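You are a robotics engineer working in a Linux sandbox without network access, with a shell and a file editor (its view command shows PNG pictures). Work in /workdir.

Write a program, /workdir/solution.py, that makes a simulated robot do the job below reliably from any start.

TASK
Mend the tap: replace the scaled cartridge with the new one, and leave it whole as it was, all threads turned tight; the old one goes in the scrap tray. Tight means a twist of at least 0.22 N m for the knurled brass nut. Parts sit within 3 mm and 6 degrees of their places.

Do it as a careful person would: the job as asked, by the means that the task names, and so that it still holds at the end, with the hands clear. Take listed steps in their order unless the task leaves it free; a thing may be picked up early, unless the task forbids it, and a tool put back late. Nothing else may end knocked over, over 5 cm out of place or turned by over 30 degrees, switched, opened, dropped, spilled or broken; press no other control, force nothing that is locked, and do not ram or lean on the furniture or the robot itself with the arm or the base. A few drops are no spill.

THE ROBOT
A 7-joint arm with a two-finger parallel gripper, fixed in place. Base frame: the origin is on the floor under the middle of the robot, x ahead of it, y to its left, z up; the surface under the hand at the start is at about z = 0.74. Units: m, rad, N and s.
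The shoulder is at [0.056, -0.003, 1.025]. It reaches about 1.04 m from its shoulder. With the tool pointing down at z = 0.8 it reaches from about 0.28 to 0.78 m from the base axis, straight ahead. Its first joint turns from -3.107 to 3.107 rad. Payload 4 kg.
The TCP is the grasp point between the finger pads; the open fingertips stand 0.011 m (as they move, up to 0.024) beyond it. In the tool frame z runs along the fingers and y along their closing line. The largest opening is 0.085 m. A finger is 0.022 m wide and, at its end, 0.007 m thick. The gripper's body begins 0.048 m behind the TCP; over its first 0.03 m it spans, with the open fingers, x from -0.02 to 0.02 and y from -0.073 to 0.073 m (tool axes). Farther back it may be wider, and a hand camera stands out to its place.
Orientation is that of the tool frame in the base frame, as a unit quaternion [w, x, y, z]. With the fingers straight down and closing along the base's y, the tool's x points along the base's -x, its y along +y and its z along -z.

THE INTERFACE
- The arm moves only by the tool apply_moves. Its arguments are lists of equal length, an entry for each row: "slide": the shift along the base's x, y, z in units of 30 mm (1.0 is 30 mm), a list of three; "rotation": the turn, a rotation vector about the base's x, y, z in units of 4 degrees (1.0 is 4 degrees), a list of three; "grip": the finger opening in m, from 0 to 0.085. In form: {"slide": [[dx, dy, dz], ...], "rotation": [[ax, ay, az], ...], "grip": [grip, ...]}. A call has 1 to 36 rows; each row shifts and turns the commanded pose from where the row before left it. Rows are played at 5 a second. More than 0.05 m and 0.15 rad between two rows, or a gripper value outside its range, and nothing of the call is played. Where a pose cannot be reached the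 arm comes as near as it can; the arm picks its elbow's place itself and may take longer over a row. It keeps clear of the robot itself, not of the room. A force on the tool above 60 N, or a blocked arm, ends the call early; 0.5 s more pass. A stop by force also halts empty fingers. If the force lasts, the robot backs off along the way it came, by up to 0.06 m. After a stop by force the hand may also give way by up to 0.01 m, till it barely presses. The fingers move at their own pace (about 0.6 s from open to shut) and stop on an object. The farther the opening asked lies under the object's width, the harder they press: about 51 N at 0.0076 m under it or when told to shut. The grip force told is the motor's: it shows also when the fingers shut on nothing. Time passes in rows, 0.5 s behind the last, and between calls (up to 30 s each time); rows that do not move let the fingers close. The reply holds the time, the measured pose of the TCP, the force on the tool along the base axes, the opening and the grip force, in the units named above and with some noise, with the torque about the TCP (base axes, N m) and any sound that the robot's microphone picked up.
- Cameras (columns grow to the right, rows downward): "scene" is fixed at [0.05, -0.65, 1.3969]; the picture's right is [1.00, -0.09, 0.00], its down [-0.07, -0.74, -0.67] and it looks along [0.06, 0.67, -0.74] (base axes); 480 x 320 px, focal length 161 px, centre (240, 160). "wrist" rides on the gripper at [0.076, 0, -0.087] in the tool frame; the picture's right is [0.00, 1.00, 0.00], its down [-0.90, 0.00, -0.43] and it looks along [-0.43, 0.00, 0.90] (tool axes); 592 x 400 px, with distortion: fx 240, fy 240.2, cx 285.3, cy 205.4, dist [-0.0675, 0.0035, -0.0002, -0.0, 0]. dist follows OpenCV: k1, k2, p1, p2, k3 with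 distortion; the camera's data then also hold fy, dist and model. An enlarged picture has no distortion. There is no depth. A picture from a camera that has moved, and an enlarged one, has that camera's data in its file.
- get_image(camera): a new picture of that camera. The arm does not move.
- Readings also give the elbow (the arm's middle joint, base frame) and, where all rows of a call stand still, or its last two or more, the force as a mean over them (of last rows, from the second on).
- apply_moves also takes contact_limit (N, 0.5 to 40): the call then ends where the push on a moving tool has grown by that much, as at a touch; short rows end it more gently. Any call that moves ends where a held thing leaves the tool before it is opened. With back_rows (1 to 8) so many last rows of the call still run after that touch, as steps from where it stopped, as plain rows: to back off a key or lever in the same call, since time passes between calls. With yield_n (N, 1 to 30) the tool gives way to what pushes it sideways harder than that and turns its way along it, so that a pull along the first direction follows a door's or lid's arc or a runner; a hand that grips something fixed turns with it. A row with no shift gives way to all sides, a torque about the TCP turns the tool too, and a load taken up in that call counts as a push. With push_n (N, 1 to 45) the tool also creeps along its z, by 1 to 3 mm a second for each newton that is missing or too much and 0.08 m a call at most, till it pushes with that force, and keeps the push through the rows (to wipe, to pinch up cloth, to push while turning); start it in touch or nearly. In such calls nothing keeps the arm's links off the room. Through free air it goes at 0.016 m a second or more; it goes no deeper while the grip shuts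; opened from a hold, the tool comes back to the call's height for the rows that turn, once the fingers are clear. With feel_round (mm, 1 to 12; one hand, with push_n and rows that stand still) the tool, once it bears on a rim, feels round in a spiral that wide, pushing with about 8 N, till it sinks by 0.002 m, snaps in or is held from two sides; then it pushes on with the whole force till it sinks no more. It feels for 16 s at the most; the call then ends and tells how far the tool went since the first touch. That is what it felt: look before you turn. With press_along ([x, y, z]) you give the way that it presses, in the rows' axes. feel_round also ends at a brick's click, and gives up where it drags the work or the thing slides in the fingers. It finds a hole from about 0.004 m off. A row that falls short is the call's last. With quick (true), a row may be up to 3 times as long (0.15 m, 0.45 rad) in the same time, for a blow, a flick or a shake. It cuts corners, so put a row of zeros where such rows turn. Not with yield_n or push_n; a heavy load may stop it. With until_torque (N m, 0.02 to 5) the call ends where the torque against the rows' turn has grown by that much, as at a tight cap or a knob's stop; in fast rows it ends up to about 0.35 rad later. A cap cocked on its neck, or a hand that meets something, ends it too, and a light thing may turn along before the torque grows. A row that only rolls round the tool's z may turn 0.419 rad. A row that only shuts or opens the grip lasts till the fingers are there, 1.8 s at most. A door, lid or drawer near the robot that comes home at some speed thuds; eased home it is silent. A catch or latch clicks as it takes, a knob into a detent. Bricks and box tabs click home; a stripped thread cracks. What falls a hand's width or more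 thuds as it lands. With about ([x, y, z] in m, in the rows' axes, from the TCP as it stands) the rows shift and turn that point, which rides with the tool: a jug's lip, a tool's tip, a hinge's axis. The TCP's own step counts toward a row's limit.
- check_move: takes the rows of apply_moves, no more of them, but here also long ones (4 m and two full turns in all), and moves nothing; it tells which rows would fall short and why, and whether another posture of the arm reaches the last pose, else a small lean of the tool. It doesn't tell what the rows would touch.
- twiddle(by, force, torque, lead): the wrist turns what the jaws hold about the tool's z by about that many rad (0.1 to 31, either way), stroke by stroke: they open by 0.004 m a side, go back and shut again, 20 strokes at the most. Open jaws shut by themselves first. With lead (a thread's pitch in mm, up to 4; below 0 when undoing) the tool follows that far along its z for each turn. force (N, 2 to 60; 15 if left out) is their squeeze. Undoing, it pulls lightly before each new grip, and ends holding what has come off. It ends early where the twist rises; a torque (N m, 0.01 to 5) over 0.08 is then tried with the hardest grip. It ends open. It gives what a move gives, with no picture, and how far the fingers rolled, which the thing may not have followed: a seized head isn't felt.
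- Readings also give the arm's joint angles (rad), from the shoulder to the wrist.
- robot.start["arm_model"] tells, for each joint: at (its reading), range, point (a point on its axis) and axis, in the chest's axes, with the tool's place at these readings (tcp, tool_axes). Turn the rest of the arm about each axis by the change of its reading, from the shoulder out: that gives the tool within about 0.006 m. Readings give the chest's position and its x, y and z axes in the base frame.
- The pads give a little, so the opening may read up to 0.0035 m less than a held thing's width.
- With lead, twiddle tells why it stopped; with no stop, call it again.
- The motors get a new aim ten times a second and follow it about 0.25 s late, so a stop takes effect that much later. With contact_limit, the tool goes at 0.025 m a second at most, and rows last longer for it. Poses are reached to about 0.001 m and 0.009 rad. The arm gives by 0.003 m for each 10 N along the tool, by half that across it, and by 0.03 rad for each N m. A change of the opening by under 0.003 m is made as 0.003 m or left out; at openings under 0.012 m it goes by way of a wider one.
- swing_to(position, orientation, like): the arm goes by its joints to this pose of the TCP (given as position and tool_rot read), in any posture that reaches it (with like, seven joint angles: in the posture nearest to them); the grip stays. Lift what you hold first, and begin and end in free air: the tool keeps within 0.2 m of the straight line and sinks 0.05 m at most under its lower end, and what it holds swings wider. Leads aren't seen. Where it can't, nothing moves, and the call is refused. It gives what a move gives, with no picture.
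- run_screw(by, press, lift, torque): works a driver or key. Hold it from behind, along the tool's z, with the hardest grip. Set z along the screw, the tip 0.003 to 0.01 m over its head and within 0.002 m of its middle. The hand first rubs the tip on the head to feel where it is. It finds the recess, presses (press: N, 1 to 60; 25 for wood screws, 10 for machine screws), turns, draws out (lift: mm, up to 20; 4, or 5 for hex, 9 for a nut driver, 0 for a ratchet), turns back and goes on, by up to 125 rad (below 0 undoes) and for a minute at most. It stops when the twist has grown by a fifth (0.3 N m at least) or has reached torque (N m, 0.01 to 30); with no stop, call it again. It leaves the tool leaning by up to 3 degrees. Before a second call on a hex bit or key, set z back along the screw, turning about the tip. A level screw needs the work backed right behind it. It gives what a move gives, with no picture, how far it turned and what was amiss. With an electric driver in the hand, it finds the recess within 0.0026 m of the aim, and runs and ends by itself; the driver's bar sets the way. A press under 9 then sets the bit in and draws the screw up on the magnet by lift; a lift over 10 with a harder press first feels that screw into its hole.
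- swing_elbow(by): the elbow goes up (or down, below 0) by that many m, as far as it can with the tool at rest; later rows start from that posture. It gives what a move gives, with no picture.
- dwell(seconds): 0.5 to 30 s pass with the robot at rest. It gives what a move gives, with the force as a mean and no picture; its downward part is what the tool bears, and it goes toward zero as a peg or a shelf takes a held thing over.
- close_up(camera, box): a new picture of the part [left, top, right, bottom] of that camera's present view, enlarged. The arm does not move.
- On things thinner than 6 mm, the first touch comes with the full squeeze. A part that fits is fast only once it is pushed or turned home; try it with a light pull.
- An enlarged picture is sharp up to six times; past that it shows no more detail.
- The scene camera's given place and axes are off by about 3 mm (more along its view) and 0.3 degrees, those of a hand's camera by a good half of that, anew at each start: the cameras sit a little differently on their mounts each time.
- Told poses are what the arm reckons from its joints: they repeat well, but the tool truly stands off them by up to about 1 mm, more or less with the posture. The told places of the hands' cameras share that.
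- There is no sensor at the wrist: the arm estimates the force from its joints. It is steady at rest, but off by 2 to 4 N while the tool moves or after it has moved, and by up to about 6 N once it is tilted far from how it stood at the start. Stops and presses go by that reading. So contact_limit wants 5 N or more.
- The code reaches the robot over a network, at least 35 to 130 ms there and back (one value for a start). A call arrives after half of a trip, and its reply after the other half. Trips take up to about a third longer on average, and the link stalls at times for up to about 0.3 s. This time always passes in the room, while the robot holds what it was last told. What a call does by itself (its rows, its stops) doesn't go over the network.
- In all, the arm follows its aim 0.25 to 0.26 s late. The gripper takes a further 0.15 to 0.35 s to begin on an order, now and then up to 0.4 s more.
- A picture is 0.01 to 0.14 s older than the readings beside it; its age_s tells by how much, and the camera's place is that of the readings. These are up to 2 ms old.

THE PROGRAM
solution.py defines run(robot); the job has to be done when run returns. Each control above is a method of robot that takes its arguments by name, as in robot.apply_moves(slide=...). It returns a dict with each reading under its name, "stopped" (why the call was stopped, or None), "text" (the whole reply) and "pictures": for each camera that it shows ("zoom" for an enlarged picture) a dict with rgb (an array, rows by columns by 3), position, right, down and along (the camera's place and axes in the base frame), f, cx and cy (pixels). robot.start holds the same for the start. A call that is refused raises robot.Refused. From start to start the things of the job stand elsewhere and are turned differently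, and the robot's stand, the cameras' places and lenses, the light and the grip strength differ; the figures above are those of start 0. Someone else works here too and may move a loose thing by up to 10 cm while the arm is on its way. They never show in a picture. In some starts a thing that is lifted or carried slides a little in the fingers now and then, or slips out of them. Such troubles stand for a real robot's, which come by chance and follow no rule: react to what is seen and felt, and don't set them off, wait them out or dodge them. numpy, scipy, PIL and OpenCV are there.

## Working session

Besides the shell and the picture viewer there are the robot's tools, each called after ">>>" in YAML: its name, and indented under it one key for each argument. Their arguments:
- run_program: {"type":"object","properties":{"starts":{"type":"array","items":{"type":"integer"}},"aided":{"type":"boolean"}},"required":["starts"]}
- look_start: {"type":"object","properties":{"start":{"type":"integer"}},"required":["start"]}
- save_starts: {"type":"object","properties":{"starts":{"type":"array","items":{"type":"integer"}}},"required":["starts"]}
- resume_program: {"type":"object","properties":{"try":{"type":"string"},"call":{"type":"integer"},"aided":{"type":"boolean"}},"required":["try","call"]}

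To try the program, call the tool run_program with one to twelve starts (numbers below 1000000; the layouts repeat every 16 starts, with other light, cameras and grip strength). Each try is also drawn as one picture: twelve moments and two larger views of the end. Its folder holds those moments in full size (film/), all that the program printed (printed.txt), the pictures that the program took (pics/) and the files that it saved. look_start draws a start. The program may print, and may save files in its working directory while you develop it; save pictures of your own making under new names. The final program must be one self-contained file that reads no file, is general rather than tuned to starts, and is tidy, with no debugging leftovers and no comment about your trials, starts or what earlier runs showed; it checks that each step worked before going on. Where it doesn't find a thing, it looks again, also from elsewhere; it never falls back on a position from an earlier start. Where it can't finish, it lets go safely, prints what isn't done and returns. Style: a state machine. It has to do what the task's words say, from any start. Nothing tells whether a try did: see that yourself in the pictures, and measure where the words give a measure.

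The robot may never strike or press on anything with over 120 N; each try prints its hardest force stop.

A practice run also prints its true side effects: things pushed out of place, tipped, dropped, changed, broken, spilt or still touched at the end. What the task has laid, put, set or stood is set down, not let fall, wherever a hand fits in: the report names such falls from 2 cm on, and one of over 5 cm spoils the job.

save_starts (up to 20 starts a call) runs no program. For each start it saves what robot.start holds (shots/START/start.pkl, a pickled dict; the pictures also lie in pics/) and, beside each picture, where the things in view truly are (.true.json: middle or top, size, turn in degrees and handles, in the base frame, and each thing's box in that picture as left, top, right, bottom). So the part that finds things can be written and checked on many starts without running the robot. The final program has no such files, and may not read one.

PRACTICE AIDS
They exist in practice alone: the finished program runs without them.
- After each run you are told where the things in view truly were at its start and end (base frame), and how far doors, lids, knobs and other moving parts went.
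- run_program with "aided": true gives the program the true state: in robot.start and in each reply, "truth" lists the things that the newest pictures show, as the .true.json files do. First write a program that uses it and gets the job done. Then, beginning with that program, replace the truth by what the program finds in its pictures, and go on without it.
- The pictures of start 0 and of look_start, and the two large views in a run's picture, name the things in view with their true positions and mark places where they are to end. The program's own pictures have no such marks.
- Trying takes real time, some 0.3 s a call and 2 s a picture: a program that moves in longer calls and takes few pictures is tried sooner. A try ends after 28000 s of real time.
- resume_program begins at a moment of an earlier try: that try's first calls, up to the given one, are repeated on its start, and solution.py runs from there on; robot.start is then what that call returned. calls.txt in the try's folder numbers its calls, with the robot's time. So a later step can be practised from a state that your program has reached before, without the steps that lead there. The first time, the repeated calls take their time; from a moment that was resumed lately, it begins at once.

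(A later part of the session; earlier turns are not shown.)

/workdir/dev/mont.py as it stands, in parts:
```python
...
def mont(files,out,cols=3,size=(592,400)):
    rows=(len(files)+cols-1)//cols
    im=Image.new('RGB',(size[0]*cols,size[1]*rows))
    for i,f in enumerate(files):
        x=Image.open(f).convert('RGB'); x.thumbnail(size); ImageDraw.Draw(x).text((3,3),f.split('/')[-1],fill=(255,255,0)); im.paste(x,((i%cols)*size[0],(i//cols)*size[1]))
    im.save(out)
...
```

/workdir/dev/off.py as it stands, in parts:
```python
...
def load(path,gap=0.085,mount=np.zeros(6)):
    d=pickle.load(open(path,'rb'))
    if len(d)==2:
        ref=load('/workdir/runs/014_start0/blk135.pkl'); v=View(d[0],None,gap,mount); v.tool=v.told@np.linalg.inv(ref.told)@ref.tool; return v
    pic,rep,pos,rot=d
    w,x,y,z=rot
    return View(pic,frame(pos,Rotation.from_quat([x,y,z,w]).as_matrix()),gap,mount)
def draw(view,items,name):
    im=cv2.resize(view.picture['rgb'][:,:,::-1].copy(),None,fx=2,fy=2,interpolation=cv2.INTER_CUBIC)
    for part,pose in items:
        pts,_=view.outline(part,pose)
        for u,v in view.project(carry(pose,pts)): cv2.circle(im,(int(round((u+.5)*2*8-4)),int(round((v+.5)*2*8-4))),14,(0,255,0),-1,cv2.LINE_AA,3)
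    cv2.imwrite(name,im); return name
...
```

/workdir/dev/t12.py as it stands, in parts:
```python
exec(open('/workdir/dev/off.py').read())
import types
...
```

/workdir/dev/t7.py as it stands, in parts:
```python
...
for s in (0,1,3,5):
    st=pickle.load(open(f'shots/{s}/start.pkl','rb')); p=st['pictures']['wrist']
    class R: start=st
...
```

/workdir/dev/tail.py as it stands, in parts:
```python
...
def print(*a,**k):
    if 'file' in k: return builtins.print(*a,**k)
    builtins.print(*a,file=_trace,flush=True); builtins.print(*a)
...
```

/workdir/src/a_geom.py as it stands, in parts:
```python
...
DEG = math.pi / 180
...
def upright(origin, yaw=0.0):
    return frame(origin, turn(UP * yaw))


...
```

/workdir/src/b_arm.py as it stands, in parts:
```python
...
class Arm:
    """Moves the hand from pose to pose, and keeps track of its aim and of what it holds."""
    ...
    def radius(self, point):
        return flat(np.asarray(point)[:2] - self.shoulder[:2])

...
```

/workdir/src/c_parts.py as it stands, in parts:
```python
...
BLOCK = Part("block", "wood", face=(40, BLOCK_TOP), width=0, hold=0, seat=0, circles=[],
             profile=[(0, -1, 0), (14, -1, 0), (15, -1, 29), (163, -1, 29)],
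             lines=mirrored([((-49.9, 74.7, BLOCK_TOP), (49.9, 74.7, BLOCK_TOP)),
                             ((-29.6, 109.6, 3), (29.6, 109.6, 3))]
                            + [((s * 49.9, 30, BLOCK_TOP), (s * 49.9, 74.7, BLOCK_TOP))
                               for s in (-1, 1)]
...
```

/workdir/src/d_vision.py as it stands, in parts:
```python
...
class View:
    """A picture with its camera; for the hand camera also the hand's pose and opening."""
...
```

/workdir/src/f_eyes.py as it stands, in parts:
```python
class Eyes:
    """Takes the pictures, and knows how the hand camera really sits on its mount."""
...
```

View /workdir/pics/m.png

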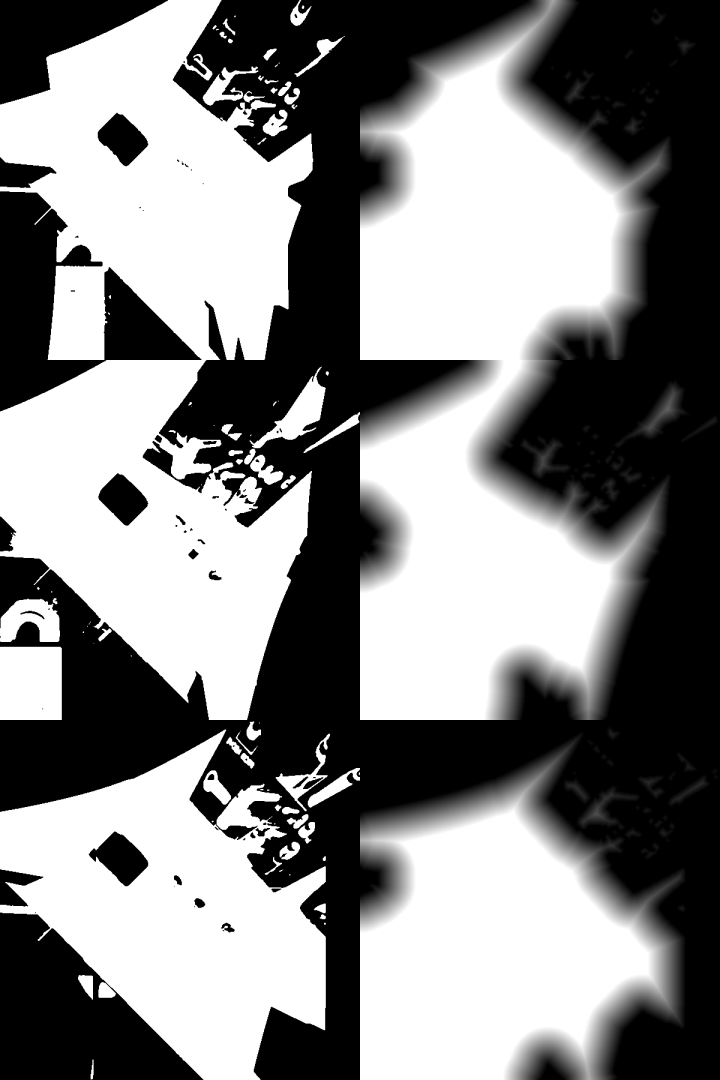

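```bash
cd /workdir && ls runs/031_start1/pics | head -40; head -22 runs/031_start1/log.txt | cut -c1-170; sed -n '/^14[89] /,/^159 /p' runs/031_start7/log.txt | cut -c1-330; cat dev/mont.py
```

```text
000_scene.json
000_scene.png
000_wrist.json
000_wrist.png
003_wrist.json
003_wrist.png
004_scene.json
004_scene.png
006_wrist.json
006_wrist.png
007_zoom.json
007_zoom.png
010_zoom.json
010_zoom.png
012_zoom.json
012_zoom.png
015_zoom.json
015_zoom.png
017_zoom.json
017_zoom.png
022_wrist.json
022_wrist.png
024_wrist.json
024_wrist.png
025_zoom.json
025_zoom.png
028_zoom.json
028_zoom.png
030_zoom.json
030_zoom.png
033_zoom.json
033_zoom.png
035_zoom.json
035_zoom.png
036_wrist.json
036_wrist.png
040_wrist.json
040_wrist.png
043_wrist.json
043_wrist.png
1 swing_to {'position': [0.1758, -0.3332, 1.1832], 'orientation': [np.float64(0.0), np.float64(0.8150250361802488), np.float64(-0.5794257419198633), np.float64(0.0)], 'li
4 apply_moves  d 329.0 -101.8 -253.9 p 504.3 -435.2 930.0 F -0.3 -0.1 0.7 M 0.09 0.01 -0.1 g 85.1 j3 -0.13
7 apply_moves  d 55.5 -53.5 0.0 p 560.0 -487.9 929.2 F -0.9 1.1 -0.2 M -0.1 -0.09 -0.1 g 85.1 j3 0.20
9 apply_moves  d 0.0 0.0 0.0 p 560.4 -487.9 929.3 F -0.4 -0.6 -0.6 M 0.1 -0.03 0.06 g 85.1 j3 0.06
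11 apply_moves  d 0.0 0.0 0.0 p 560.0 -487.6 929.4 F -1.3 0.2 0.0 M 0.08 -0.18 -0.03 g 85.1 j3 -0.06
13 apply_moves  d -53.9 52.7 0.0 p 505.7 -435.2 929.4 F -0.9 -1.3 -0.4 M 0.38 -0.1 -0.2 g 85.1 j3 0.23
15 apply_moves  d -0.8 0.9 -0.4 p 505.1 -434.3 929.1 F -0.1 -0.5 -0.3 M 0.24 -0.08 -0.14 g 85.1 j3 0.23
16 apply_moves  d 0.0 0.0 60.6 p 505.3 -434.4 990.4 F 0.2 0.2 -0.2 M 0.15 0.05 -0.24 g 85.1 j3 0.23
17 swing_to {'position': [0.5053, -0.4344, 0.9904], 'orientation': [np.float64(0.0), np.float64(0.926253656660192), np.float64(-0.3769007343102734), np.float64(0.0)], 'li
19 apply_moves  d -1.1 -2.7 -60.3 p 503.8 -436.8 929.7 F 0.0 -0.3 0.6 M 0.03 0.04 -0.24 g 85.1 j3 0.11
22 apply_moves  d 53.8 -52.6 0.0 p 557.5 -490.3 929.6 F -1.8 0.0 0.2 M 0.15 -0.29 -0.15 g 85.1 j3 0.42
24 apply_moves  d 0.0 0.0 0.0 p 559.1 -489.7 931.1 F -0.8 0.3 0.1 M -0.02 -0.15 0.05 g 85.1 j3 0.29
26 apply_moves  d 0.0 0.0 0.0 p 558.2 -489.9 929.9 F -0.5 0.2 -0.4 M 0.07 -0.06 -0.09 g 85.1 j3 0.14
28 apply_moves  d -53.7 52.8 0.0 p 504.5 -437.0 930.9 F -0.2 -0.2 0.2 M 0.19 -0.05 -0.05 g 85.1 j3 0.47
31 apply_moves  d 0.0 0.0 60.2 p 503.7 -437.4 991.0 F 0.2 0.4 -1.2 M 0.08 0.16 -0.13 g 85.1 j3 0.47
32 apply_moves  d 36.0 -34.8 0.0 p 539.7 -470.9 991.1 F -0.1 0.5 -0.3 M -0.02 0.06 -0.15 g 85.1 j3 0.13
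34 apply_moves  d 0.0 0.0 0.0 p 539.8 -471.0 990.0 F -1.0 0.8 -0.6 M -0.05 -0.12 0.05 g 85.1 j3 0.30
36 apply_moves  d 0.0 0.0 0.0 p 539.6 -471.3 990.8 F -1.2 -0.8 0.4 M 0.16 -0.12 -0.11 g 85.1 j3 0.53
38 apply_moves  d -36.1 35.4 -60.2 p 503.0 -436.2 929.8 F 0.1 0.6 0.5 M 0.07 0.04 0.06 g 85.1 j3 0.20
40 apply_moves  d 140.8 165.7 0.0 p 643.7 -269.9 929.3 F 0.0 0.4 0.3 M -0.01 -0.03 -0.12 g 85.1 j3 0.16
42 apply_moves  d -42.3 -67.9 0.0 p 601.7 -338.0 930.0 F -0.6 0.3 -0.6 M 0.21 0.12 0.0 g 85.1 j3 0.16
44 apply_moves  d -42.3 -67.9 0.0 p 559.9 -406.1 929.2 F -0.8 0.9 0.0 M -0.11 0.02 -0.13 g 85.1 j3 0.15
148 apply_moves  d -60.7 -52.1 0.0 p 307.7 -412.8 989.9 F -0.5 -2.8 -1.2 M 0.46 -0.23 0.01 g 75.2 j3 0.13
150 apply_moves  d 0.0 0.0 0.0 p 308.0 -412.5 989.8 F -0.4 -2.6 -1.2 M 0.43 -0.21 0.04 g 75.2 j3 0.13
151 apply_moves  d 110.3 -4.6 -66.0 p 418.3 -416.9 923.6 F -0.3 -0.8 0.0 M 0.06 -0.14 0.08 g 75.2 j3 0.09
152 apply_moves {'contact_limit': 12} d 0.0 0.0 -68.0 p 418.3 -417.1 854.6 F -2.4 -2.0 -1.0 M 0.24 -0.56 -0.01 g 75.2 j3 0.08
154 twiddle {'by': -6.283185307179586, 'force': 30, 'lead': -1.5} d 0.0 0.0 0.0 p 418.9 -417.5 854.9 F -1.9 -0.6 -2.2 M 0.01 -0.4 -0.01 g 72.0 j3 0.02 fingers rolled: -0.262 strokes: 2 stopped: it turns too hard, or the strokes slip, at about 1.32 N m
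155 apply_moves  d 0.0 0.0 0.0 p 418.8 -417.7 855.1 F -2.2 -1.1 -1.8 M 0.0 -0.35 -0.02 g 48.8 j3 0.02
156 apply_moves  d 0.0 0.0 5.0 p 419.1 -417.7 859.8 F 0.4 -3.2 -2.2 M 0.44 -0.17 0.06 g 48.8 j3 0.02
157 apply_moves  d 0.0 0.0 64.1 p 419.3 -417.5 924.4 F -1.3 -2.1 -1.7 M 0.37 -0.35 -0.17 g 48.8 j3 0.02
160 apply_moves  d -168.9 7.4 0.0 p 249.0 -410.3 924.5 F 0.1 -2.0 -0.4 M 0.41 -0.09 -0.11 g 48.8 j3 0.18
161 apply_moves  d 0.0 0.0 -131.0 p 249.5 -411.1 792.7 F 0.2 -1.3 -1.1 M 0.14 -0.08 0.04 g 48.8 j3 0.15
163 apply_moves  d -0.2 -0.8 -15.3 p 249.4 -411.6 777.6 F -1.4 -0.9 -2.5 M 0.19 -0.26 -0.02 g 48.8 j3 0.14
164 apply_moves {'contact_limit': 6} d 0.0 0.0 -35.0 p 249.4 -411.1 761.5 F -0.8 -1.1 0.1 M 0.27 -0.29 0.0 g 48.8 j3 0.14 stopped in row 12: the force on the tool changed by as much as was asked; the commanded pose now lies on the row's line, as far along as the tool got
165 apply_moves  d -0.4 -0.1 0.0 p 249.4 -411.3 761.5 F -0.7 -1.3 0.0 M 0.28 -0.28 0.0 g 48.8 j3 0.14
166 apply_moves  d 0.0 0.0 0.0 p 249.4 -411.3 761.5 F -0.7 -1.6 -0.2 M 0.27 -0.25 0.0 g 75.2 j3 0.14
167 apply_moves  d 0.0 0.0 162.5 p 248.9 -411.2 924.8 F 0.3 -1.1 0.1 M 0.26 -0.06 -0.08 g 75.2 j3 0.20
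168 apply_moves  d 61.1 -134.1 0.0 p 310.6 -546.0 924.0 F -0.9 -0.2 -1.3 M 0.08 -0.25 0.08 g 75.2 j3 0.20
169 swing_elbow {'by': -0.035} d 0.0 0.0 0.0 p 310.2 -545.5 924.3 F 0.2 -1.4 0.4 M 0.28 -0.17 -0.03 g 75.2 j3 0.81
170 swing_elbow {'by': -0.035} d 0.0 0.0 0.0 p 310.3 -545.4 924.0 F 0.6 -0.9 0.0 M 0.25 -0.08 -0.02 g 75.2 j3 1.12
171 apply_moves  d 0.0 0.0 0.0 p 310.3 -545.4 924.0 F 0.6 -1.1 0.1 M 0.27 -0.07 -0.03 g 35.2 j3 1.12
172 apply_moves  d 100.3 136.4 0.0 p 410.0 -409.5 923.9 F 1.0 0.6 -0.5 M -0.01 -0.15 -0.08 g 35.2 j3 0.93
173 apply_moves {'contact_limit': 12} d 0.0 0.0 -32.0 p 410.1 -409.5 892.4 F 0.9 -0.6 0.5 M 0.12 -0.1 0.19 g 35.2 j3 0.94
174 apply_moves  d 0.0 0.0 0.0 p 410.5 -409.1 892.5 F 1.7 1.3 -2.0 M -0.24 -0.52 0.04 g 9.2 j3 0.95
175 apply_moves  d 0.0 0.0 4.0 p 410.7 -409.1 892.9 F 1.0 0.5 -13.4 M -0.08 -0.39 0.05 g 9.2 j3 0.94
176 apply_moves  d 0.0 0.0 4.0 p 410.8 -409.5 894.9 F 0.3 1.0 -17.3 M 0.1 -0.09 0.01 g 9.2 j3 0.94
177 apply_moves  d 0.0 0.0 4.0 p 410.8 -409.6 899.5 F 0.1 2.2 -17.9 M 0.01 -0.04 -0.23 g 8.7 j3 0.94
178 apply_moves  d 0.0 0.0 4.0 p 410.2 -409.2 908.2 F 2.9 0.9 -16.5 M 0.19 0.13 -0.21 g 8.7 j3 0.94
179 apply_moves  d 0.0 0.0 4.0 p 410.1 -409.6 915.0 F 2.7 0.6 -13.3 M 0.19 -0.2 -0.09 g 8.7 j3 0.94
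180 apply_moves  d 0.0 0.0 4.0 p 410.0 -409.8 923.9 F 2.4 1.4 1.5 M 0.12 0.14 -0.19 g 8.7 j3 0.94
181 apply_moves  d 0.0 0.0 20.4 p 410.2 -409.0 936.8 F 1.5 0.0 -1.4 M -0.03 -0.09 -0.05 g 8.7 j3 0.93
182 apply_moves  d -197.8 -65.6 0.1 p 212.0 -475.3 936.6 F 1.3 2.3 -0.3 M -0.15 0.04 -0.22 g 8.7 j3 1.12
184 apply_moves  d 14.5 -62.1 -0.1 p 226.3 -537.2 936.6 F 0.0 -0.4 -2.0 M -0.06 -0.13 0.01 g 8.7 j3 1.00
185 apply_moves  d 0.0 0.0 -73.0 p 225.9 -536.8 863.9 F 0.9 -0.1 -1.3 M 0.05 -0.04 -0.11 g 8.7 j3 1.02
186 apply_moves  d 0.0 0.0 -15.0 p 225.9 -537.0 848.7 F 0.0 0.4 -0.9 M 0.07 -0.19 0.09 g 8.7 j3 1.00
187 apply_moves {'contact_limit': 6} d 0.0 0.0 -35.0 p 226.5 -537.6 828.2 F -0.1 0.7 -1.6 M -0.18 -0.17 0.06 g 8.7 j3 1.00 stopped in row 14: the force on the tool changed by as much as was asked; the commanded pose now lies on the row's line, as far along as the tool got
188 apply_moves  d -0.8 -0.9 0.0 p 225.6 -537.4 828.5 F 0.7 0.7 -1.5 M -0.14 -0.06 -0.02 g 8.7 j3 1.00
189 apply_moves  d 0.0 0.0 0.0 p 225.2 -538.4 828.2 F 1.6 0.8 -2.6 M -0.33 -0.01 -0.09 g 34.7 j3 0.99
190 apply_moves  d 0.0 0.0 49.8 p 225.3 -537.9 879.1 F 1.0 0.1 -0.3 M 0.08 0.0 -0.19 g 34.7 j3 1.02
191 apply_moves  d 9.8 -36.0 0.0 p 235.6 -573.4 878.4 F 0.6 -0.4 -0.3 M 0.01 -0.06 0.02 g 34.7 j3 1.08
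192 swing_elbow {'by': 0.3} d 0.0 0.0 0.0 p 235.2 -574.1 878.4 F 0.7 -0.1 -0.6 M 0.05 -0.14 -0.14 g 34.7 j3 0.24 out of reach, approached as far as the arm can: row 1
193 apply_moves  d -27.1 99.0 -0.4 p 208.8 -475.1 878.5 F -0.6 -1.0 0.8 M 0.28 -0.31 0.0 g 34.7 j3 0.26
195 apply_moves  d 0.0 0.0 0.0 p 208.8 -475.1 878.0 F -0.9 -1.0 0.4 M 0.28 -0.36 0.02 g 34.7 j3 0.26
196 apply_moves  d 45.4 209.9 0.0 p 253.7 -265.0 878.1 F -1.5 -0.2 -0.9 M 0.1 -0.28 -0.12 g 34.7 j3 0.17
198 apply_moves  d 44.3 -60.0 0.0 p 297.6 -326.3 877.8 F 0.3 -1.4 -0.2 M 0.13 -0.08 0.06 g 34.7 j3 0.70
199 apply_moves  d 0.0 0.0 -22.6 p 297.1 -326.3 855.1 F -0.9 -2.8 -0.3 M 0.44 -0.33 -0.08 g 34.7 j3 0.67
201 apply_moves {'contact_limit': 8} d 0.6 -0.7 -32.1 p 297.8 -327.1 822.9 F -1.4 -1.2 -0.2 M 0.18 -0.32 -0.01 g 34.7 j3 0.62
202 apply_moves  d 0.0 0.0 0.0 p 298.1 -326.6 822.8 F -1.6 -0.9 0.2 M 0.14 -0.34 -0.01 g 8.7 j3 0.62
203 apply_moves  d 0.0 0.0 20.0 p 298.7 -327.3 843.1 F -0.6 -1.7 -0.4 M 0.13 -0.17 -0.14 g 8.7 j3 0.66
205 apply_moves  d 0.0 0.0 91.4 p 298.7 -327.3 934.3 F 0.9 -1.7 -2.7 M 0.14 -0.07 -0.02 g 8.7 j3 0.77
206 apply_moves  d 119.5 -90.6 0.0 p 418.2 -417.1 934.3 F -0.4 -2.1 -1.7 M 0.34 -0.17 -0.11 g 8.7 j3 0.51
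208 apply_moves  d -0.9 0.0 -3.3 p 417.6 -417.4 930.3 F -0.9 -2.7 -2.7 M 0.33 -0.27 0.02 g 8.7 j3 0.51
209 apply_moves {'contact_limit': 6} d 0.0 0.0 -45.0 p 417.3 -417.0 918.5 F -1.2 -2.4 0.3 M 0.3 -0.31 0.03 g 8.7 j3 0.50 stopped in row 8: the force on the tool changed by as much as was asked; the commanded pose now lies on the row's line, as far along as the tool got
210 apply_moves  d 0.0 0.0 -3.0 p 417.3 -417.0 918.5 F -1.9 -1.4 5.3 M 0.35 -0.3 0.02 g 8.7 j3 0.50
211 apply_moves  d 0.0 0.0 -3.0 p 417.3 -417.1 917.8 F -1.3 -0.5 7.9 M 0.4 -0.15 -0.04 g 8.7 j3 0.50
212 apply_moves  d 0.0 0.0 -3.0 p 417.6 -417.0 914.8 F -0.9 1.1 7.6 M 0.27 -0.08 0.01 g 8.7 j3 0.50
213 apply_moves  d 0.0 0.0 -3.0 p 417.7 -416.9 913.0 F -0.9 3.3 10.0 M 0.31 -0.05 0.05 g 8.7 j3 0.50
214 apply_moves  d 0.0 0.0 -3.0 p 417.8 -417.1 911.5 F -1.5 2.5 12.4 M 0.37 -0.02 0.04 g 8.7 j3 0.50
215 apply_moves  d 0.0 0.0 -3.0 p 418.0 -417.1 907.6 F -1.5 2.1 12.3 M 0.22 -0.06 -0.04 g 8.7 j3 0.50
216 apply_moves  d 0.0 0.0 -3.0 p 417.9 -417.2 905.0 F -0.2 2.7 13.3 M 0.3 0.04 0.06 g 8.7 j3 0.50
217 apply_moves  d 0.0 0.0 -3.0 p 417.8 -417.0 902.6 F -1.0 1.8 13.7 M 0.23 0.03 0.04 g 8.7 j3 0.50
218 apply_moves  d 0.0 0.0 -3.0 p 417.9 -416.8 899.1 F -2.4 2.5 13.1 M 0.31 -0.08 0.07 g 8.7 j3 0.50
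219 apply_moves  d 0.0 0.0 -3.0 p 417.9 -417.0 896.3 F -1.6 1.4 13.8 M 0.48 -0.07 0.08 g 8.7 j3 0.50
220 apply_moves  d 0.0 0.0 -3.0 p 417.7 -417.1 894.5 F -2.0 1.1 13.6 M 0.75 -0.12 0.12 g 8.7 j3 0.49
221 apply_moves  d 0.7 -0.6 9.0 p 417.8 -417.1 894.5 F -1.4 -0.4 1.0 M 0.58 -0.3 0.1 g 8.7 j3 0.50
222 apply_moves  d 0.0 0.0 0.0 p 418.4 -418.3 894.2 F 0.1 -4.0 -0.6 M 0.7 -0.08 0.11 g 34.7 j3 0.50
223 apply_moves {'contact_limit': 12} d 0.0 0.0 28.4 p 417.6 -418.0 922.8 F 0.3 -2.7 -0.1 M 0.41 -0.12 -0.15 g 34.7 j3 0.51
224 apply_moves  d 0.3 0.7 0.0 p 418.2 -416.9 922.9 F -0.1 -1.9 -1.3 M 0.3 -0.17 0.01 g 34.7 j3 0.15
225 apply_moves  d 0.0 0.0 0.0 p 418.0 -416.9 922.9 F 0.0 -1.9 -1.3 M 0.28 -0.16 0.01 g 0.0 j3 0.15
226 apply_moves {'contact_limit': 6} d 0.0 0.0 -18.0 p 417.9 -417.0 910.4 F 0.1 -1.3 -0.1 M 0.23 -0.17 -0.09 g 0.0 j3 0.15 stopped in row 9: the force on the tool changed by as much as was asked; the commanded pose now lies on the row's line, as far along as the tool got
227 apply_moves  d 0.0 0.0 -3.0 p 417.9 -417.0 910.4 F -0.9 0.0 4.4 M 0.23 -0.14 -0.08 g 0.0 j3 0.15
228 apply_moves  d 0.0 0.0 -3.0 p 417.9 -417.0 910.3 F -1.7 1.0 9.0 M 0.28 -0.08 -0.09 g 0.0 j3 0.15
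229 apply_moves  d 0.0 0.0 -3.0 p 418.0 -417.0 910.3 F -2.7 2.1 13.6 M 0.31 -0.06 -0.09 g 0.0 j3 0.15
230 apply_moves  d 0.0 0.0 -3.0 p 418.0 -417.0 910.2 F -3.8 3.4 18.3 M 0.33 -0.03 -0.09 g 0.0 j3 0.15
231 apply_moves  d 0.0 0.0 -3.0 p 418.1 -416.9 910.2 F -4.5 4.7 23.0 M 0.33 0.02 -0.1 g 0.0 j3 0.15
232 apply_moves  d 0.0 0.0 -3.0 p 418.1 -416.9 910.1 F -5.7 5.6 27.4 M 0.37 0.03 -0.09 g 0.0 j3 0.15
233 apply_moves  d 0.1 -0.5 17.7 p 418.2 -417.1 910.3 F -0.3 -1.0 1.7 M 0.24 -0.17 -0.1 g 0.0 j3 0.15
234 apply_moves  d -0.1 0.5 12.8 p 418.2 -416.7 922.7 F -0.6 -0.9 -1.1 M 0.11 -0.35 -0.07 g 0.0 j3 0.15
235 apply_moves  d 0.0 0.0 0.0 p 418.3 -416.6 922.5 F -0.5 -0.7 -0.9 M 0.08 -0.35 -0.08 g 75.2 j3 0.15
236 apply_moves  d -200.6 75.7 1.1 p 216.8 -340.6 923.3 F -0.6 -2.7 1.1 M 0.38 -0.27 -0.03 g 75.2 j3 0.26
238 apply_moves  d 29.4 -69.1 0.0 p 246.3 -410.2 923.5 F -1.6 -1.8 -1.5 M 0.2 -0.29 0.02 g 75.2 j3 0.26
239 apply_moves  d 0.0 0.0 -132.1 p 246.0 -409.8 791.2 F -1.2 -0.5 -0.2 M 0.13 -0.31 0.06 g 75.2 j3 0.21
241 apply_moves {'contact_limit': 8} d 0.4 -0.4 -28.0 p 246.8 -410.1 763.4 F -0.6 -0.4 -0.3 M -0.01 -0.27 -0.03 g 75.2 j3 0.19
242 apply_moves  d 0.0 0.0 0.0 p 246.9 -410.1 763.3 F -0.4 -0.4 -0.1 M 0.0 -0.26 -0.03 g 48.8 j3 0.19
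243 apply_moves  d 0.0 0.0 20.0 p 247.6 -409.8 783.4 F -0.7 -1.3 -1.1 M 0.18 -0.2 -0.13 g 48.8 j3 0.20
245 apply_moves  d 0.0 0.0 140.1 p 247.3 -409.9 922.7 F -1.2 -0.3 -1.5 M 0.03 -0.32 -0.05 g 48.8 j3 0.27
246 apply_moves  d 170.2 -6.4 0.0 p 418.1 -416.3 922.2 F -0.4 -2.5 -1.5 M 0.26 -0.21 -0.1 g 48.8 j3 0.18
248 apply_moves  d 0.3 -0.2 -9.6 p 418.2 -416.3 913.2 F 0.3 0.1 -0.9 M -0.12 -0.15 -0.04 g 48.8 j3 0.18
249 apply_moves {'contact_limit': 6} d 0.0 0.0 -66.7 p 417.4 -416.6 860.5 F 0.4 -1.6 0.5 M 0.41 -0.04 0.01 g 48.8 j3 0.17 stopped in row 29: the force on the tool changed by as much as was asked; the commanded pose now lies on the row's line, as far along as the tool got
250 apply_moves  d -0.4 0.2 0.0 p 417.4 -416.6 860.5 F 0.6 -1.7 0.5 M 0.4 -0.04 0.01 g 48.8 j3 0.17
251 apply_moves  d 0.0 0.0 0.0 p 417.4 -416.6 860.5 F 1.0 -1.9 0.6 M 0.41 -0.04 0.05 g 75.2 j3 0.17
252 apply_moves {'contact_limit': 12} d 0.0 0.0 1.0 p 417.2 -416.5 861.3 F 0.9 -2.1 0.4 M 0.43 -0.07 -0.03 g 75.2 j3 0.17
253 apply_moves  d 0.6 0.2 0.0 p 418.9 -415.7 861.7 F 0.0 -2.0 0.5 M 0.35 -0.18 -0.03 g 75.2 j3 0.17
254 twiddle {'by': 6.283185307179586, 'force': 30, 'lead': 1.5, 'torque': 0.65} d 0.0 0.0 0.0 p 417.7 -415.7 860.2 F -0.4 -1.5 -3.1 M 0.16 -0.25 -0.05 g 73.1 j3 0.94 fingers rolled: 6.283 strokes: 3
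255 twiddle {'by': 6.283185307179586, 'force': 30, 'lead': 1.5, 'torque': 0.65} d 0.0 0.0 0.0 p 417.7 -416.1 858.6 F -1.2 -1.3 -0.9 M 0.22 -0.39 -0.08 g 73.1 j3 0.94 fingers rolled: 6.283 strokes: 3
256 twiddle {'by': 6.283185307179586, 'force': 30, 'lead': 1.5, 'torque': 0.65} d 0.0 0.0 0.0 p 417.8 -416.3 856.3 F -0.7 -0.5 0.5 M 0.09 -0.2 -0.1 g 72.9 j3 0.93 fingers rolled: 6.283 strokes: 3
257 twiddle {'by': 6.283185307179586, 'force': 30, 'lead': 1.5, 'torque': 0.65} d 0.0 0.0 0.0 p 417.9 -417.1 856.6 F 0.7 -3.2 0.7 M 0.56 -0.06 -0.17 g 72.5 j3 0.23 fingers rolled: 0.14 strokes: 2 stopped: the twist at the wrist rose to the torque asked for
258 apply_moves {'contact_limit': 12} d 0.0 0.0 30.1 p 418.3 -417.7 887.0 F 0.0 -2.2 0.1 M 0.45 -0.14 -0.16 g 72.5 j3 0.23
259 apply_moves  d 0.1 0.7 0.0 p 417.9 -417.0 886.2 F 0.0 -3.1 -1.1 M 0.41 -0.23 -0.1 g 72.5 j3 0.17
260 apply_moves  d 0.0 0.0 0.0 p 417.8 -417.0 886.4 F -0.1 -3.0 -0.9 M 0.4 -0.24 -0.1 g 28.1 j3 0.17
261 apply_moves {'contact_limit': 6} d 0.0 0.0 -18.0 p 417.8 -416.9 874.6 F -1.2 -2.1 1.2 M 0.24 -0.35 0.07 g 28.1 j3 0.17 stopped in row 9: the force on the tool changed by as much as was asked; the commanded pose now lies on the row's line, as far along as the tool got
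262 apply_moves  d 0.0 0.0 12.1 p 418.0 -416.8 886.6 F 0.8 -2.3 -0.5 M 0.29 -0.1 -0.11 g 28.1 j3 0.17
263 apply_moves  d 0.0 0.0 37.3 p 417.6 -417.1 923.7 F -0.6 -0.5 -0.8 M 0.01 -0.23 -0.2 g 28.1 j3 0.18
264 apply_moves  d 0.0 0.0 0.0 p 417.7 -417.1 923.4 F -0.7 -0.5 -1.1 M 0.0 -0.25 -0.21 g 54.1 j3 0.18
265 apply_moves  d -67.5 210.5 0.0 p 350.4 -206.4 923.9 F 0.0 -1.4 1.3 M 0.22 -0.23 -0.16 g 54.1 j3 0.10
267 apply_moves  d 60.2 -43.5 0.0 p 410.7 -250.1 923.0 F -0.4 -1.1 0.3 M -0.01 -0.19 -0.02 g 54.1 j3 0.10
268 apply_moves  d 0.0 0.0 -138.5 p 410.9 -249.9 784.8 F 0.5 -2.1 1.8 M 0.27 -0.14 -0.03 g 54.1 j3 0.08
270 apply_moves {'contact_limit': 8} d 0.6 0.1 -19.3 p 411.7 -250.3 765.7 F -0.8 -1.9 -0.3 M 0.2 -0.26 0.04 g 54.1 j3 0.07
271 apply_moves  d 0.0 0.0 0.0 p 411.6 -250.3 765.7 F -0.8 -2.1 0.0 M 0.24 -0.25 0.04 g 27.6 j3 0.07
272 apply_moves  d 0.0 0.0 20.0 p 411.7 -250.1 785.6 F -1.1 -1.7 -0.9 M 0.16 -0.33 -0.23 g 27.6 j3 0.08
274 apply_moves  d 0.0 0.0 137.9 p 411.4 -250.3 922.7 F 0.2 -3.2 -0.7 M 0.41 -0.13 -0.13 g 27.6 j3 0.11
275 apply_moves  d 6.9 -168.1 0.0 p 418.2 -418.2 922.6 F 0.3 -1.7 -0.2 M 0.33 -0.15 -0.01 g 27.6 j3 0.19
277 apply_moves  d -0.3 0.4 -7.4 p 418.0 -418.1 914.8 F -0.2 -3.0 -0.5 M 0.42 -0.16 0.03 g 27.6 j3 0.19
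278 apply_moves {'contact_limit': 6} d 0.0 0.0 -41.0 p 418.0 -417.7 883.5 F -1.4 -1.0 1.0 M 0.13 -0.33 -0.02 g 27.6 j3 0.19 stopped in row 18: the force on the tool changed by as much as was asked; the commanded pose now lies on the row's line, as far along as the tool got
279 apply_moves  d 0.1 -0.7 0.0 p 418.1 -417.7 883.5 F -1.2 -1.1 0.5 M 0.14 -0.3 -0.02 g 27.6 j3 0.19
280 apply_moves  d 0.0 0.0 0.0 p 418.0 -418.4 883.9 F -0.1 -1.0 0.4 M 0.12 -0.12 -0.05 g 54.5 j3 0.19
281 apply_moves {'contact_limit': 12} d 0.0 0.0 20.4 p 418.2 -418.2 904.2 F -0.7 -1.8 -2.0 M 0.25 -0.29 -0.23 g 54.5 j3 0.19
282 apply_moves  d -0.0 1.3 0.0 p 418.7 -417.1 904.3 F -0.1 -1.2 -1.8 M 0.14 -0.23 -0.09 g 54.5 j3 0.19
283 apply_moves  d 0.0 0.0 0.0 p 418.6 -417.2 904.3 F -0.1 -1.3 -1.8 M 0.16 -0.23 -0.1 g 20.5 j3 0.19
284 apply_moves {'contact_limit': 6} d 0.0 0.0 -18.0 p 418.2 -417.7 891.6 F -0.4 -2.5 0.9 M 0.48 -0.19 0.01 g 20.5 j3 0.19 stopped in row 9: the force on the tool changed by as much as was asked; the commanded pose now lies on the row's line, as far along as the tool got
285 apply_moves  d 0.0 0.0 12.3 p 418.3 -417.1 904.2 F -1.6 -1.9 -0.1 M 0.29 -0.39 -0.12 g 20.5 j3 0.19
286 apply_moves  d 0.0 0.0 20.1 p 417.8 -416.4 924.2 F 0.6 -0.2 -1.3 M -0.05 -0.08 -0.23 g 20.5 j3 0.20
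287 apply_moves  d 0.0 0.0 0.0 p 418.5 -416.7 924.2 F 0.2 -1.5 -0.9 M 0.13 -0.1 -0.1 g 80.0 j3 0.19
288 apply_moves  d 135.1 76.4 0.0 p 553.8 -340.7 923.9 F 1.0 -1.6 -0.9 M 0.12 -0.04 -0.03 g 80.0 j3 0.13
290 apply_moves  d 61.6 -42.6 0.0 p 614.5 -383.9 924.5 F 0.0 -1.5 -0.8 M 0.17 -0.13 -0.09 g 80.0 j3 0.13
291 apply_moves  d 0.0 0.0 -113.2 p 614.7 -383.4 811.1 F -1.1 -2.4 1.3 M 0.25 -0.27 -0.1 g 80.0 j3 0.13
293 apply_moves {'contact_limit': 8} d -0.3 -0.0 -47.1 p 614.4 -383.5 763.9 F 0.5 -2.0 0.3 M 0.32 -0.05 -0.03 g 80.0 j3 0.12
294 apply_moves  d 0.0 0.0 0.0 p 614.9 -383.5 765.2 F 1.4 -2.0 3.1 M 0.31 0.13 -0.11 g 54.1 j3 0.12
295 apply_moves  d 0.0 0.0 20.0 p 614.5 -383.1 784.6 F 1.0 -1.7 -0.2 M 0.25 -0.04 -0.22 g 54.1 j3 0.12
297 apply_moves  d 0.0 0.0 140.2 p 614.5 -383.6 924.9 F 0.1 -0.1 -1.0 M -0.02 -0.23 -0.12 g 54.1 j3 0.13
298 apply_moves  d -196.2 -34.6 0.0 p 418.4 -417.7 924.4 F -1.1 -1.5 -0.2 M 0.25 -0.23 -0.11 g 54.1 j3 0.18
300 apply_moves  d -0.4 0.2 -7.3 p 418.8 -417.6 916.3 F -1.0 -1.8 -0.9 M 0.18 -0.22 -0.06 g 54.1 j3 0.18
301 apply_moves {'contact_limit': 6} d 0.0 0.0 -71.0 p 418.1 -417.0 854.7 F -1.3 0.3 0.8 M -0.01 -0.25 -0.09 g 54.1 j3 0.17 stopped in row 34: the force on the tool changed by as much as was asked; the commanded pose now lies on the row's line, as far along as the tool got
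302 apply_moves  d 0.4 -0.1 0.0 p 418.2 -417.1 854.7 F -2.9 1.3 1.1 M 0.0 -0.2 -0.08 g 54.1 j3 0.17
303 apply_moves  d 0.0 0.0 0.0 p 418.9 -417.4 854.8 F -1.3 -1.1 -1.8 M 0.01 -0.37 -0.12 g 80.7 j3 0.17
304 apply_moves {'contact_limit': 12} d 0.0 0.0 47.7 p 418.2 -417.5 902.5 F -0.9 -0.6 -1.2 M -0.01 -0.18 -0.16 g 80.7 j3 0.18
305 apply_moves  d -0.1 0.6 0.0 p 418.7 -416.8 902.1 F 0.0 -0.9 -0.6 M 0.05 -0.05 -0.18 g 80.7 j3 0.18
306 apply_moves  d 0.0 0.0 0.0 p 418.8 -416.7 902.4 F -0.1 -1.0 -0.7 M 0.06 -0.05 -0.18 g 30.8 j3 0.18
307 apply_moves {'contact_limit': 6} d 0.0 0.0 -18.0 p 418.5 -417.1 892.0 F 0.1 -2.9 0.6 M 0.41 -0.06 -0.06 g 30.8 j3 0.18 stopped in row 7: the force on the tool changed by as much as was asked; the commanded pose now lies on the row's line, as far along as the tool got
308 apply_moves  d 0.0 0.0 -3.0 p 418.6 -417.5 891.8 F -0.4 -2.2 4.7 M 0.37 0.02 -0.07 g 30.8 j3 0.18
309 apply_moves  d 0.0 0.0 -3.0 p 418.8 -417.5 891.5 F -1.5 -2.1 9.1 M 0.32 0.09 -0.06 g 31.3 j3 0.18
310 apply_moves  d 0.0 0.0 -3.0 p 418.9 -417.6 891.1 F -2.0 -1.7 13.4 M 0.29 0.01 -0.05 g 31.5 j3 0.18
311 apply_moves  d 0.0 0.0 -3.0 p 419.1 -417.7 891.0 F -3.6 -0.4 16.8 M 0.31 0.1 -0.05 g 31.5 j3 0.18
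312 apply_moves  d 0.0 0.0 -3.0 p 419.0 -418.1 890.7 F -3.5 0.0 21.3 M 0.37 0.08 -0.06 g 31.5 j3 0.18
313 apply_moves  d 0.0 0.0 -3.0 p 418.8 -418.3 890.8 F -4.1 0.7 25.5 M 0.46 0.09 -0.06 g 32.0 j3 0.18
314 apply_moves  d 0.0 0.0 -3.0 p 418.9 -417.7 890.5 F -6.3 3.0 31.0 M 0.54 0.05 -0.16 g 29.9 j3 0.18 heard: snap
315 apply_moves  d 0.9 -1.3 19.5 p 420.6 -417.6 890.9 F 1.1 -1.1 1.9 M 0.37 0.07 -0.08 g 31.3 j3 0.18 stopped in row 5: the held thing left the tool; the commanded pose is now the measured one
316 apply_moves  d -2.6 1.2 11.5 p 417.5 -416.5 902.0 F 0.3 -2.3 -1.2 M 0.36 -0.08 -0.17 g 31.5 j3 0.18
317 apply_moves  d 0.0 0.0 21.6 p 417.7 -416.6 924.0 F -0.1 -1.2 0.0 M 0.19 -0.12 -0.15 g 31.5 j3 0.18
318 apply_moves  d 0.0 0.0 0.0 p 417.7 -416.7 923.7 F -0.1 -1.1 -0.1 M 0.18 -0.13 -0.15 g 72.9 j3 0.18
319 apply_moves  d 71.7 172.2 0.0 p 489.4 -244.3 923.7 F 0.3 -2.9 -1.7 M 0.35 -0.1 -0.05 g 72.9 j3 0.09
321 apply_moves  d 66.3 -36.5 0.0 p 555.3 -281.4 923.6 F -1.2 -1.7 -1.0 M 0.13 -0.26 -0.03 g 72.9 j3 0.09
322 apply_moves  d 0.0 0.0 -128.2 p 555.6 -280.7 796.4 F 0.4 -0.4 0.8 M -0.06 -0.08 -0.06 g 72.9 j3 0.08
324 apply_moves {'contact_limit': 8} d -0.5 0.6 -32.2 p 554.7 -280.3 763.5 F -0.7 -1.2 -0.7 M 0.15 -0.26 -0.01 g 72.9 j3 0.08
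325 apply_moves  d 0.0 0.0 0.0 p 554.9 -280.2 763.6 F -0.5 -1.4 -0.9 M 0.19 -0.26 -0.04 g 46.7 j3 0.08
326 apply_moves  d 0.0 0.0 20.0 p 554.5 -280.2 783.4 F -1.4 -3.0 -0.9 M 0.35 -0.36 -0.26 g 46.7 j3 0.08
328 apply_moves  d 0.0 0.0 140.4 p 554.8 -279.8 924.7 F 0.7 -1.5 -2.1 M 0.18 0.05 -0.2 g 46.7 j3 0.10
329 apply_moves  d -137.7 -136.3 0.0 p 416.5 -416.9 924.3 F -0.9 -2.0 -3.0 M 0.27 -0.29 -0.16 g 46.7 j3 0.17
331 apply_moves  d 0.8 -0.7 -9.1 p 417.8 -417.5 915.6 F -0.9 -2.4 -2.2 M 0.35 -0.38 -0.09 g 46.7 j3 0.17
332 apply_moves {'contact_limit': 6} d 0.0 0.0 -29.0 p 417.7 -416.9 895.0 F 0.5 -2.5 -2.7 M 0.21 -0.04 -0.01 g 46.7 j3 0.17 stopped in row 14: the force on the tool changed by as much as was asked; the commanded pose now lies on the row's line, as far along as the tool got
333 apply_moves  d -0.9 0.1 0.0 p 417.6 -416.9 895.0 F 2.9 -1.9 -2.7 M 0.22 -0.07 0.0 g 46.7 j3 0.17
334 apply_moves  d 0.0 0.0 0.0 p 416.4 -417.3 895.3 F -0.6 -2.7 -0.9 M 0.39 -0.23 -0.07 g 73.1 j3 0.17
335 apply_moves {'contact_limit': 12} d 0.0 0.0 33.7 p 415.9 -417.5 928.7 F -0.8 -1.9 -1.5 M 0.18 -0.28 -0.28 g 73.1 j3 0.17
336 apply_moves  d 0.3 0.5 0.0 p 416.4 -416.6 928.4 F 0.1 -1.7 -0.5 M 0.31 -0.18 -0.17 g 73.1 j3 0.19
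337 apply_moves  d 0.0 0.0 0.0 p 417.1 -416.6 928.9 F -0.6 -1.7 -0.1 M 0.31 -0.24 -0.21 g 0.0 j3 0.19
338 apply_moves {'contact_limit': 6} d 0.0 0.0 -18.0 p 417.0 -416.8 919.0 F 0.9 -1.8 1.1 M 0.3 0.07 -0.07 g 0.0 j3 0.19 stopped in row 8: the force on the tool changed by as much as was asked; the commanded pose now lies on the row's line, as far along as the tool got
339 apply_moves  d 0.0 0.0 -3.0 p 417.1 -416.9 918.9 F 0.0 -1.0 5.2 M 0.36 0.1 -0.07 g 0.0 j3 0.19
340 apply_moves  d 0.0 0.0 -3.0 p 417.1 -416.9 918.8 F -1.1 0.4 9.8 M 0.38 0.1 -0.07 g 0.0 j3 0.19
341 apply_moves  d 0.0 0.0 -3.0 p 417.1 -416.9 918.7 F -1.8 1.4 14.5 M 0.45 0.18 -0.06 g 0.0 j3 0.19
342 apply_moves  d 0.0 0.0 -3.0 p 417.0 -416.9 918.7 F -2.9 2.6 19.1 M 0.48 0.2 -0.06 g 0.0 j3 0.19
343 apply_moves  d 0.0 0.0 -3.0 p 417.0 -416.9 918.6 F -3.8 3.6 23.6 M 0.54 0.24 -0.04 g 0.0 j3 0.19
344 apply_moves  d 0.0 0.0 -3.0 p 416.9 -416.6 917.7 F -4.7 5.2 26.8 M 0.45 0.22 -0.09 g 0.0 j3 0.19 heard: snap
345 apply_moves  d -1.1 -0.2 16.7 p 416.7 -416.5 917.8 F 2.0 -1.7 2.8 M 0.14 -0.09 -0.13 g 0.0 j3 0.19
346 apply_moves  d 1.1 0.2 11.0 p 416.8 -416.3 928.3 F 0.7 -0.8 -0.4 M 0.05 0.02 -0.29 g 0.0 j3 0.19
347 apply_moves  d 0.0 0.0 0.0 p 416.8 -416.4 928.3 F 0.8 -0.8 -0.4 M 0.04 0.03 -0.29 g 84.9 j3 0.19
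348 apply_moves  d -84.7 97.4 111.3 p 332.5 -318.3 1040.8 F 0.0 -3.3 0.5 M 0.34 -0.19 -0.13 g 84.9 j3 0.21
import sys
from PIL import Image, ImageDraw
def mont(files,out,cols=3,size=(592,400)):
    rows=(len(files)+cols-1)//cols
    im=Image.new('RGB',(size[0]*cols,size[1]*rows))
    for i,f in enumerate(files):
        x=Image.open(f).convert('RGB'); x.thumbnail(size); ImageDraw.Draw(x).text((3,3),f.split('/')[-1],fill=(255,255,0)); im.paste(x,((i%cols)*size[0],(i//cols)*size[1]))
    im.save(out)
if __name__=='__main__':
    d=sys.argv[1]; n=sys.argv[2:]
    mont([f'{d}/{x}.png' for x in n],'/workdir/pics/m.png',cols=3 if len(n)>4 else 2)
```

```bash
cd /workdir && cat > /tmp/a.py <<'E'
exec(open('/workdir/dev/off.py').read())
import types
for s in range(16):
    st=pickle.load(open(f'shots/{s}/start.pkl','rb')); arm=Arm(types.SimpleNamespace(start=st))
    T=[t for f in glob.glob(f'shots/{s}/pics/*.true.json') for t in (lambda j: j if isinstance(j,list) else j.get('things',j))(json.load(open(f)))]
    g=lambda n:[t for t in T if n in t['name'] and 'centre' in t]
    c=g('new'); d=g('dome') or g('lever')
    print(s,np.round(arm.shoulder,3),round(arm.span,3),round(arm.hand_length,3),'new r %.3f'%arm.radius(c[0]['centre']) if c else None,'tap r %.3f'%arm.radius(d[0]['centre']) if d else None, np.round(np.subtract(c[0]['centre'],d[0]['centre']),3) if c and d else '')
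for z in (.76,.8,.822,.854,.878,.907,.99): print(z,math.sqrt(arm.span**2-(z+arm.hand_length-arm.shoulder[2])**2))
E
python3 /tmp/a.py
```

```text
0 [ 0.06  -0.     1.025] 0.727 0.31 new r 0.514 tap r 0.599 [-0.13   0.01  -0.069]
1 [0.06  0.    1.025] 0.727 0.31 new r 0.713 tap r 0.698 [ 0.109  0.115 -0.069]
2 [0.06  0.    1.025] 0.727 0.31 new r 0.759 tap r 0.654 [ 0.111 -0.044 -0.069]
3 [0.06  0.    1.025] 0.727 0.31 new r 0.631 tap r 0.555 [ 0.172  0.059 -0.069]
4 [0.06  0.    1.025] 0.727 0.31 new r 0.346 tap r 0.556 [-0.051  0.238 -0.069]
5 [0.06  0.    1.025] 0.727 0.31 new r 0.668 tap r 0.599 [ 0.193  0.132 -0.069]
6 [0.06  0.    1.025] 0.727 0.31 new r 0.482 tap r 0.548 [ 0.079  0.285 -0.069]
7 [ 0.06  -0.     1.025] 0.727 0.31 new r 0.405 tap r 0.549 [-0.119  0.089 -0.069]
8 [0.06  0.    1.025] 0.727 0.31 new r 0.631 tap r 0.654 [ 0.138  0.183 -0.069]
9 [0.06  0.    1.025] 0.727 0.31 new r 0.780 tap r 0.654 [ 0.027 -0.134 -0.069]
10 [ 0.06  -0.     1.025] 0.727 0.31 new r 0.482 tap r 0.647 [-0.078  0.162 -0.069]
11 [0.06  0.    1.025] 0.727 0.31 new r 0.412 tap r 0.550 [-0.139  0.052 -0.069]
12 [ 0.06  -0.     1.025] 0.727 0.31 new r 0.617 tap r 0.548 [ 0.152  0.092 -0.069]
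13 [0.06  0.    1.025] 0.727 0.31 new r 0.430 tap r 0.605 [-0.055  0.182 -0.069]
14 [ 0.06  -0.     1.025] 0.727 0.31 new r 0.537 tap r 0.605 [ 0.06   0.149 -0.069]
15 [0.06  0.    1.025] 0.727 0.31 new r 0.646 tap r 0.614 [ 0.13   0.061 -0.069]
0.76 0.7257352292095501
0.8 0.7221603500744194
0.822 0.7192390025483053
0.854 0.7137589939396188
0.878 0.7086735993473713
0.907 0.7013847966217913
0.99 0.6732230875887381
```

```bash
cd /workdir && cat runs/031_start1/pics/010_zoom.json; echo; cat > dev/t13.py <<'E'
exec(open('/workdir/dev/off.py').read())
import types
def lp(run,n,s,gap=0.085):
    j=json.load(open(f'{run}/pics/{n}.json')); j['rgb']=cv2.imread(f'{run}/pics/{n}.png')[:,:,::-1]
    st=pickle.load(open(f'shots/{s%16}/start.pkl','rb')); e=Eyes(types.SimpleNamespace(start=st),Arm(types.SimpleNamespace(start=st)))
    v=View(j,None,gap); 
    return v,e
if __name__=='__main__':
    run='runs/031_start1'
    V=[]
    for n in ('007_zoom','010_zoom','012_zoom','015_zoom','017_zoom'):
        v,e=lp(run,n,1); V.append(v); print(n,v.eye,v.picture['f'])
    T=upright(np.array([.558,-.489,.74]),135*DEG)
    mont([draw(v,[(BLOCK,T)],f'/tmp/b{k}.png') for k,v in enumerate(V)],'pics/m.png',cols=3)
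E
python3 dev/t13.py; head -20 runs/031_start1/calls.txt | cut -c1-160
```

```text
{"position": [0.492, -0.5207, 1.0159], "right": [-0.4345, 0.9007, -0.0043], "down": [0.8131, 0.3943, 0.4283], "along": [0.3874, 0.1825, -0.9036], "f": 505.6, "cx": 297.7, "cy": 284.9, "age_s": 0.122}
007_zoom [ 0.5578 -0.4876  1.0167] 352.7
010_zoom [ 0.492  -0.5207  1.0159] 505.6
012_zoom [ 0.6139 -0.541   1.0161] 503.4
015_zoom [ 0.5909 -0.4202  1.0162] 505.6
017_zoom [ 0.5588 -0.488   1.0159] 316.2
1 6.1 s swing_to
2 6.1 s get_image
3 7.3 s get_image
4 11.1 s apply_moves
5 11.1 s get_image
6 12.1 s close_up
7 16.2 s apply_moves
8 16.2 s close_up
9 20.0 s apply_moves
10 20.1 s close_up
11 23.9 s apply_moves
12 23.9 s close_up
13 27.8 s apply_moves
14 27.9 s close_up
15 28.7 s apply_moves
16 30.7 s apply_moves
17 31.8 s swing_to
18 31.8 s get_image
19 34.1 s apply_moves
20 34.2 s get_image
```

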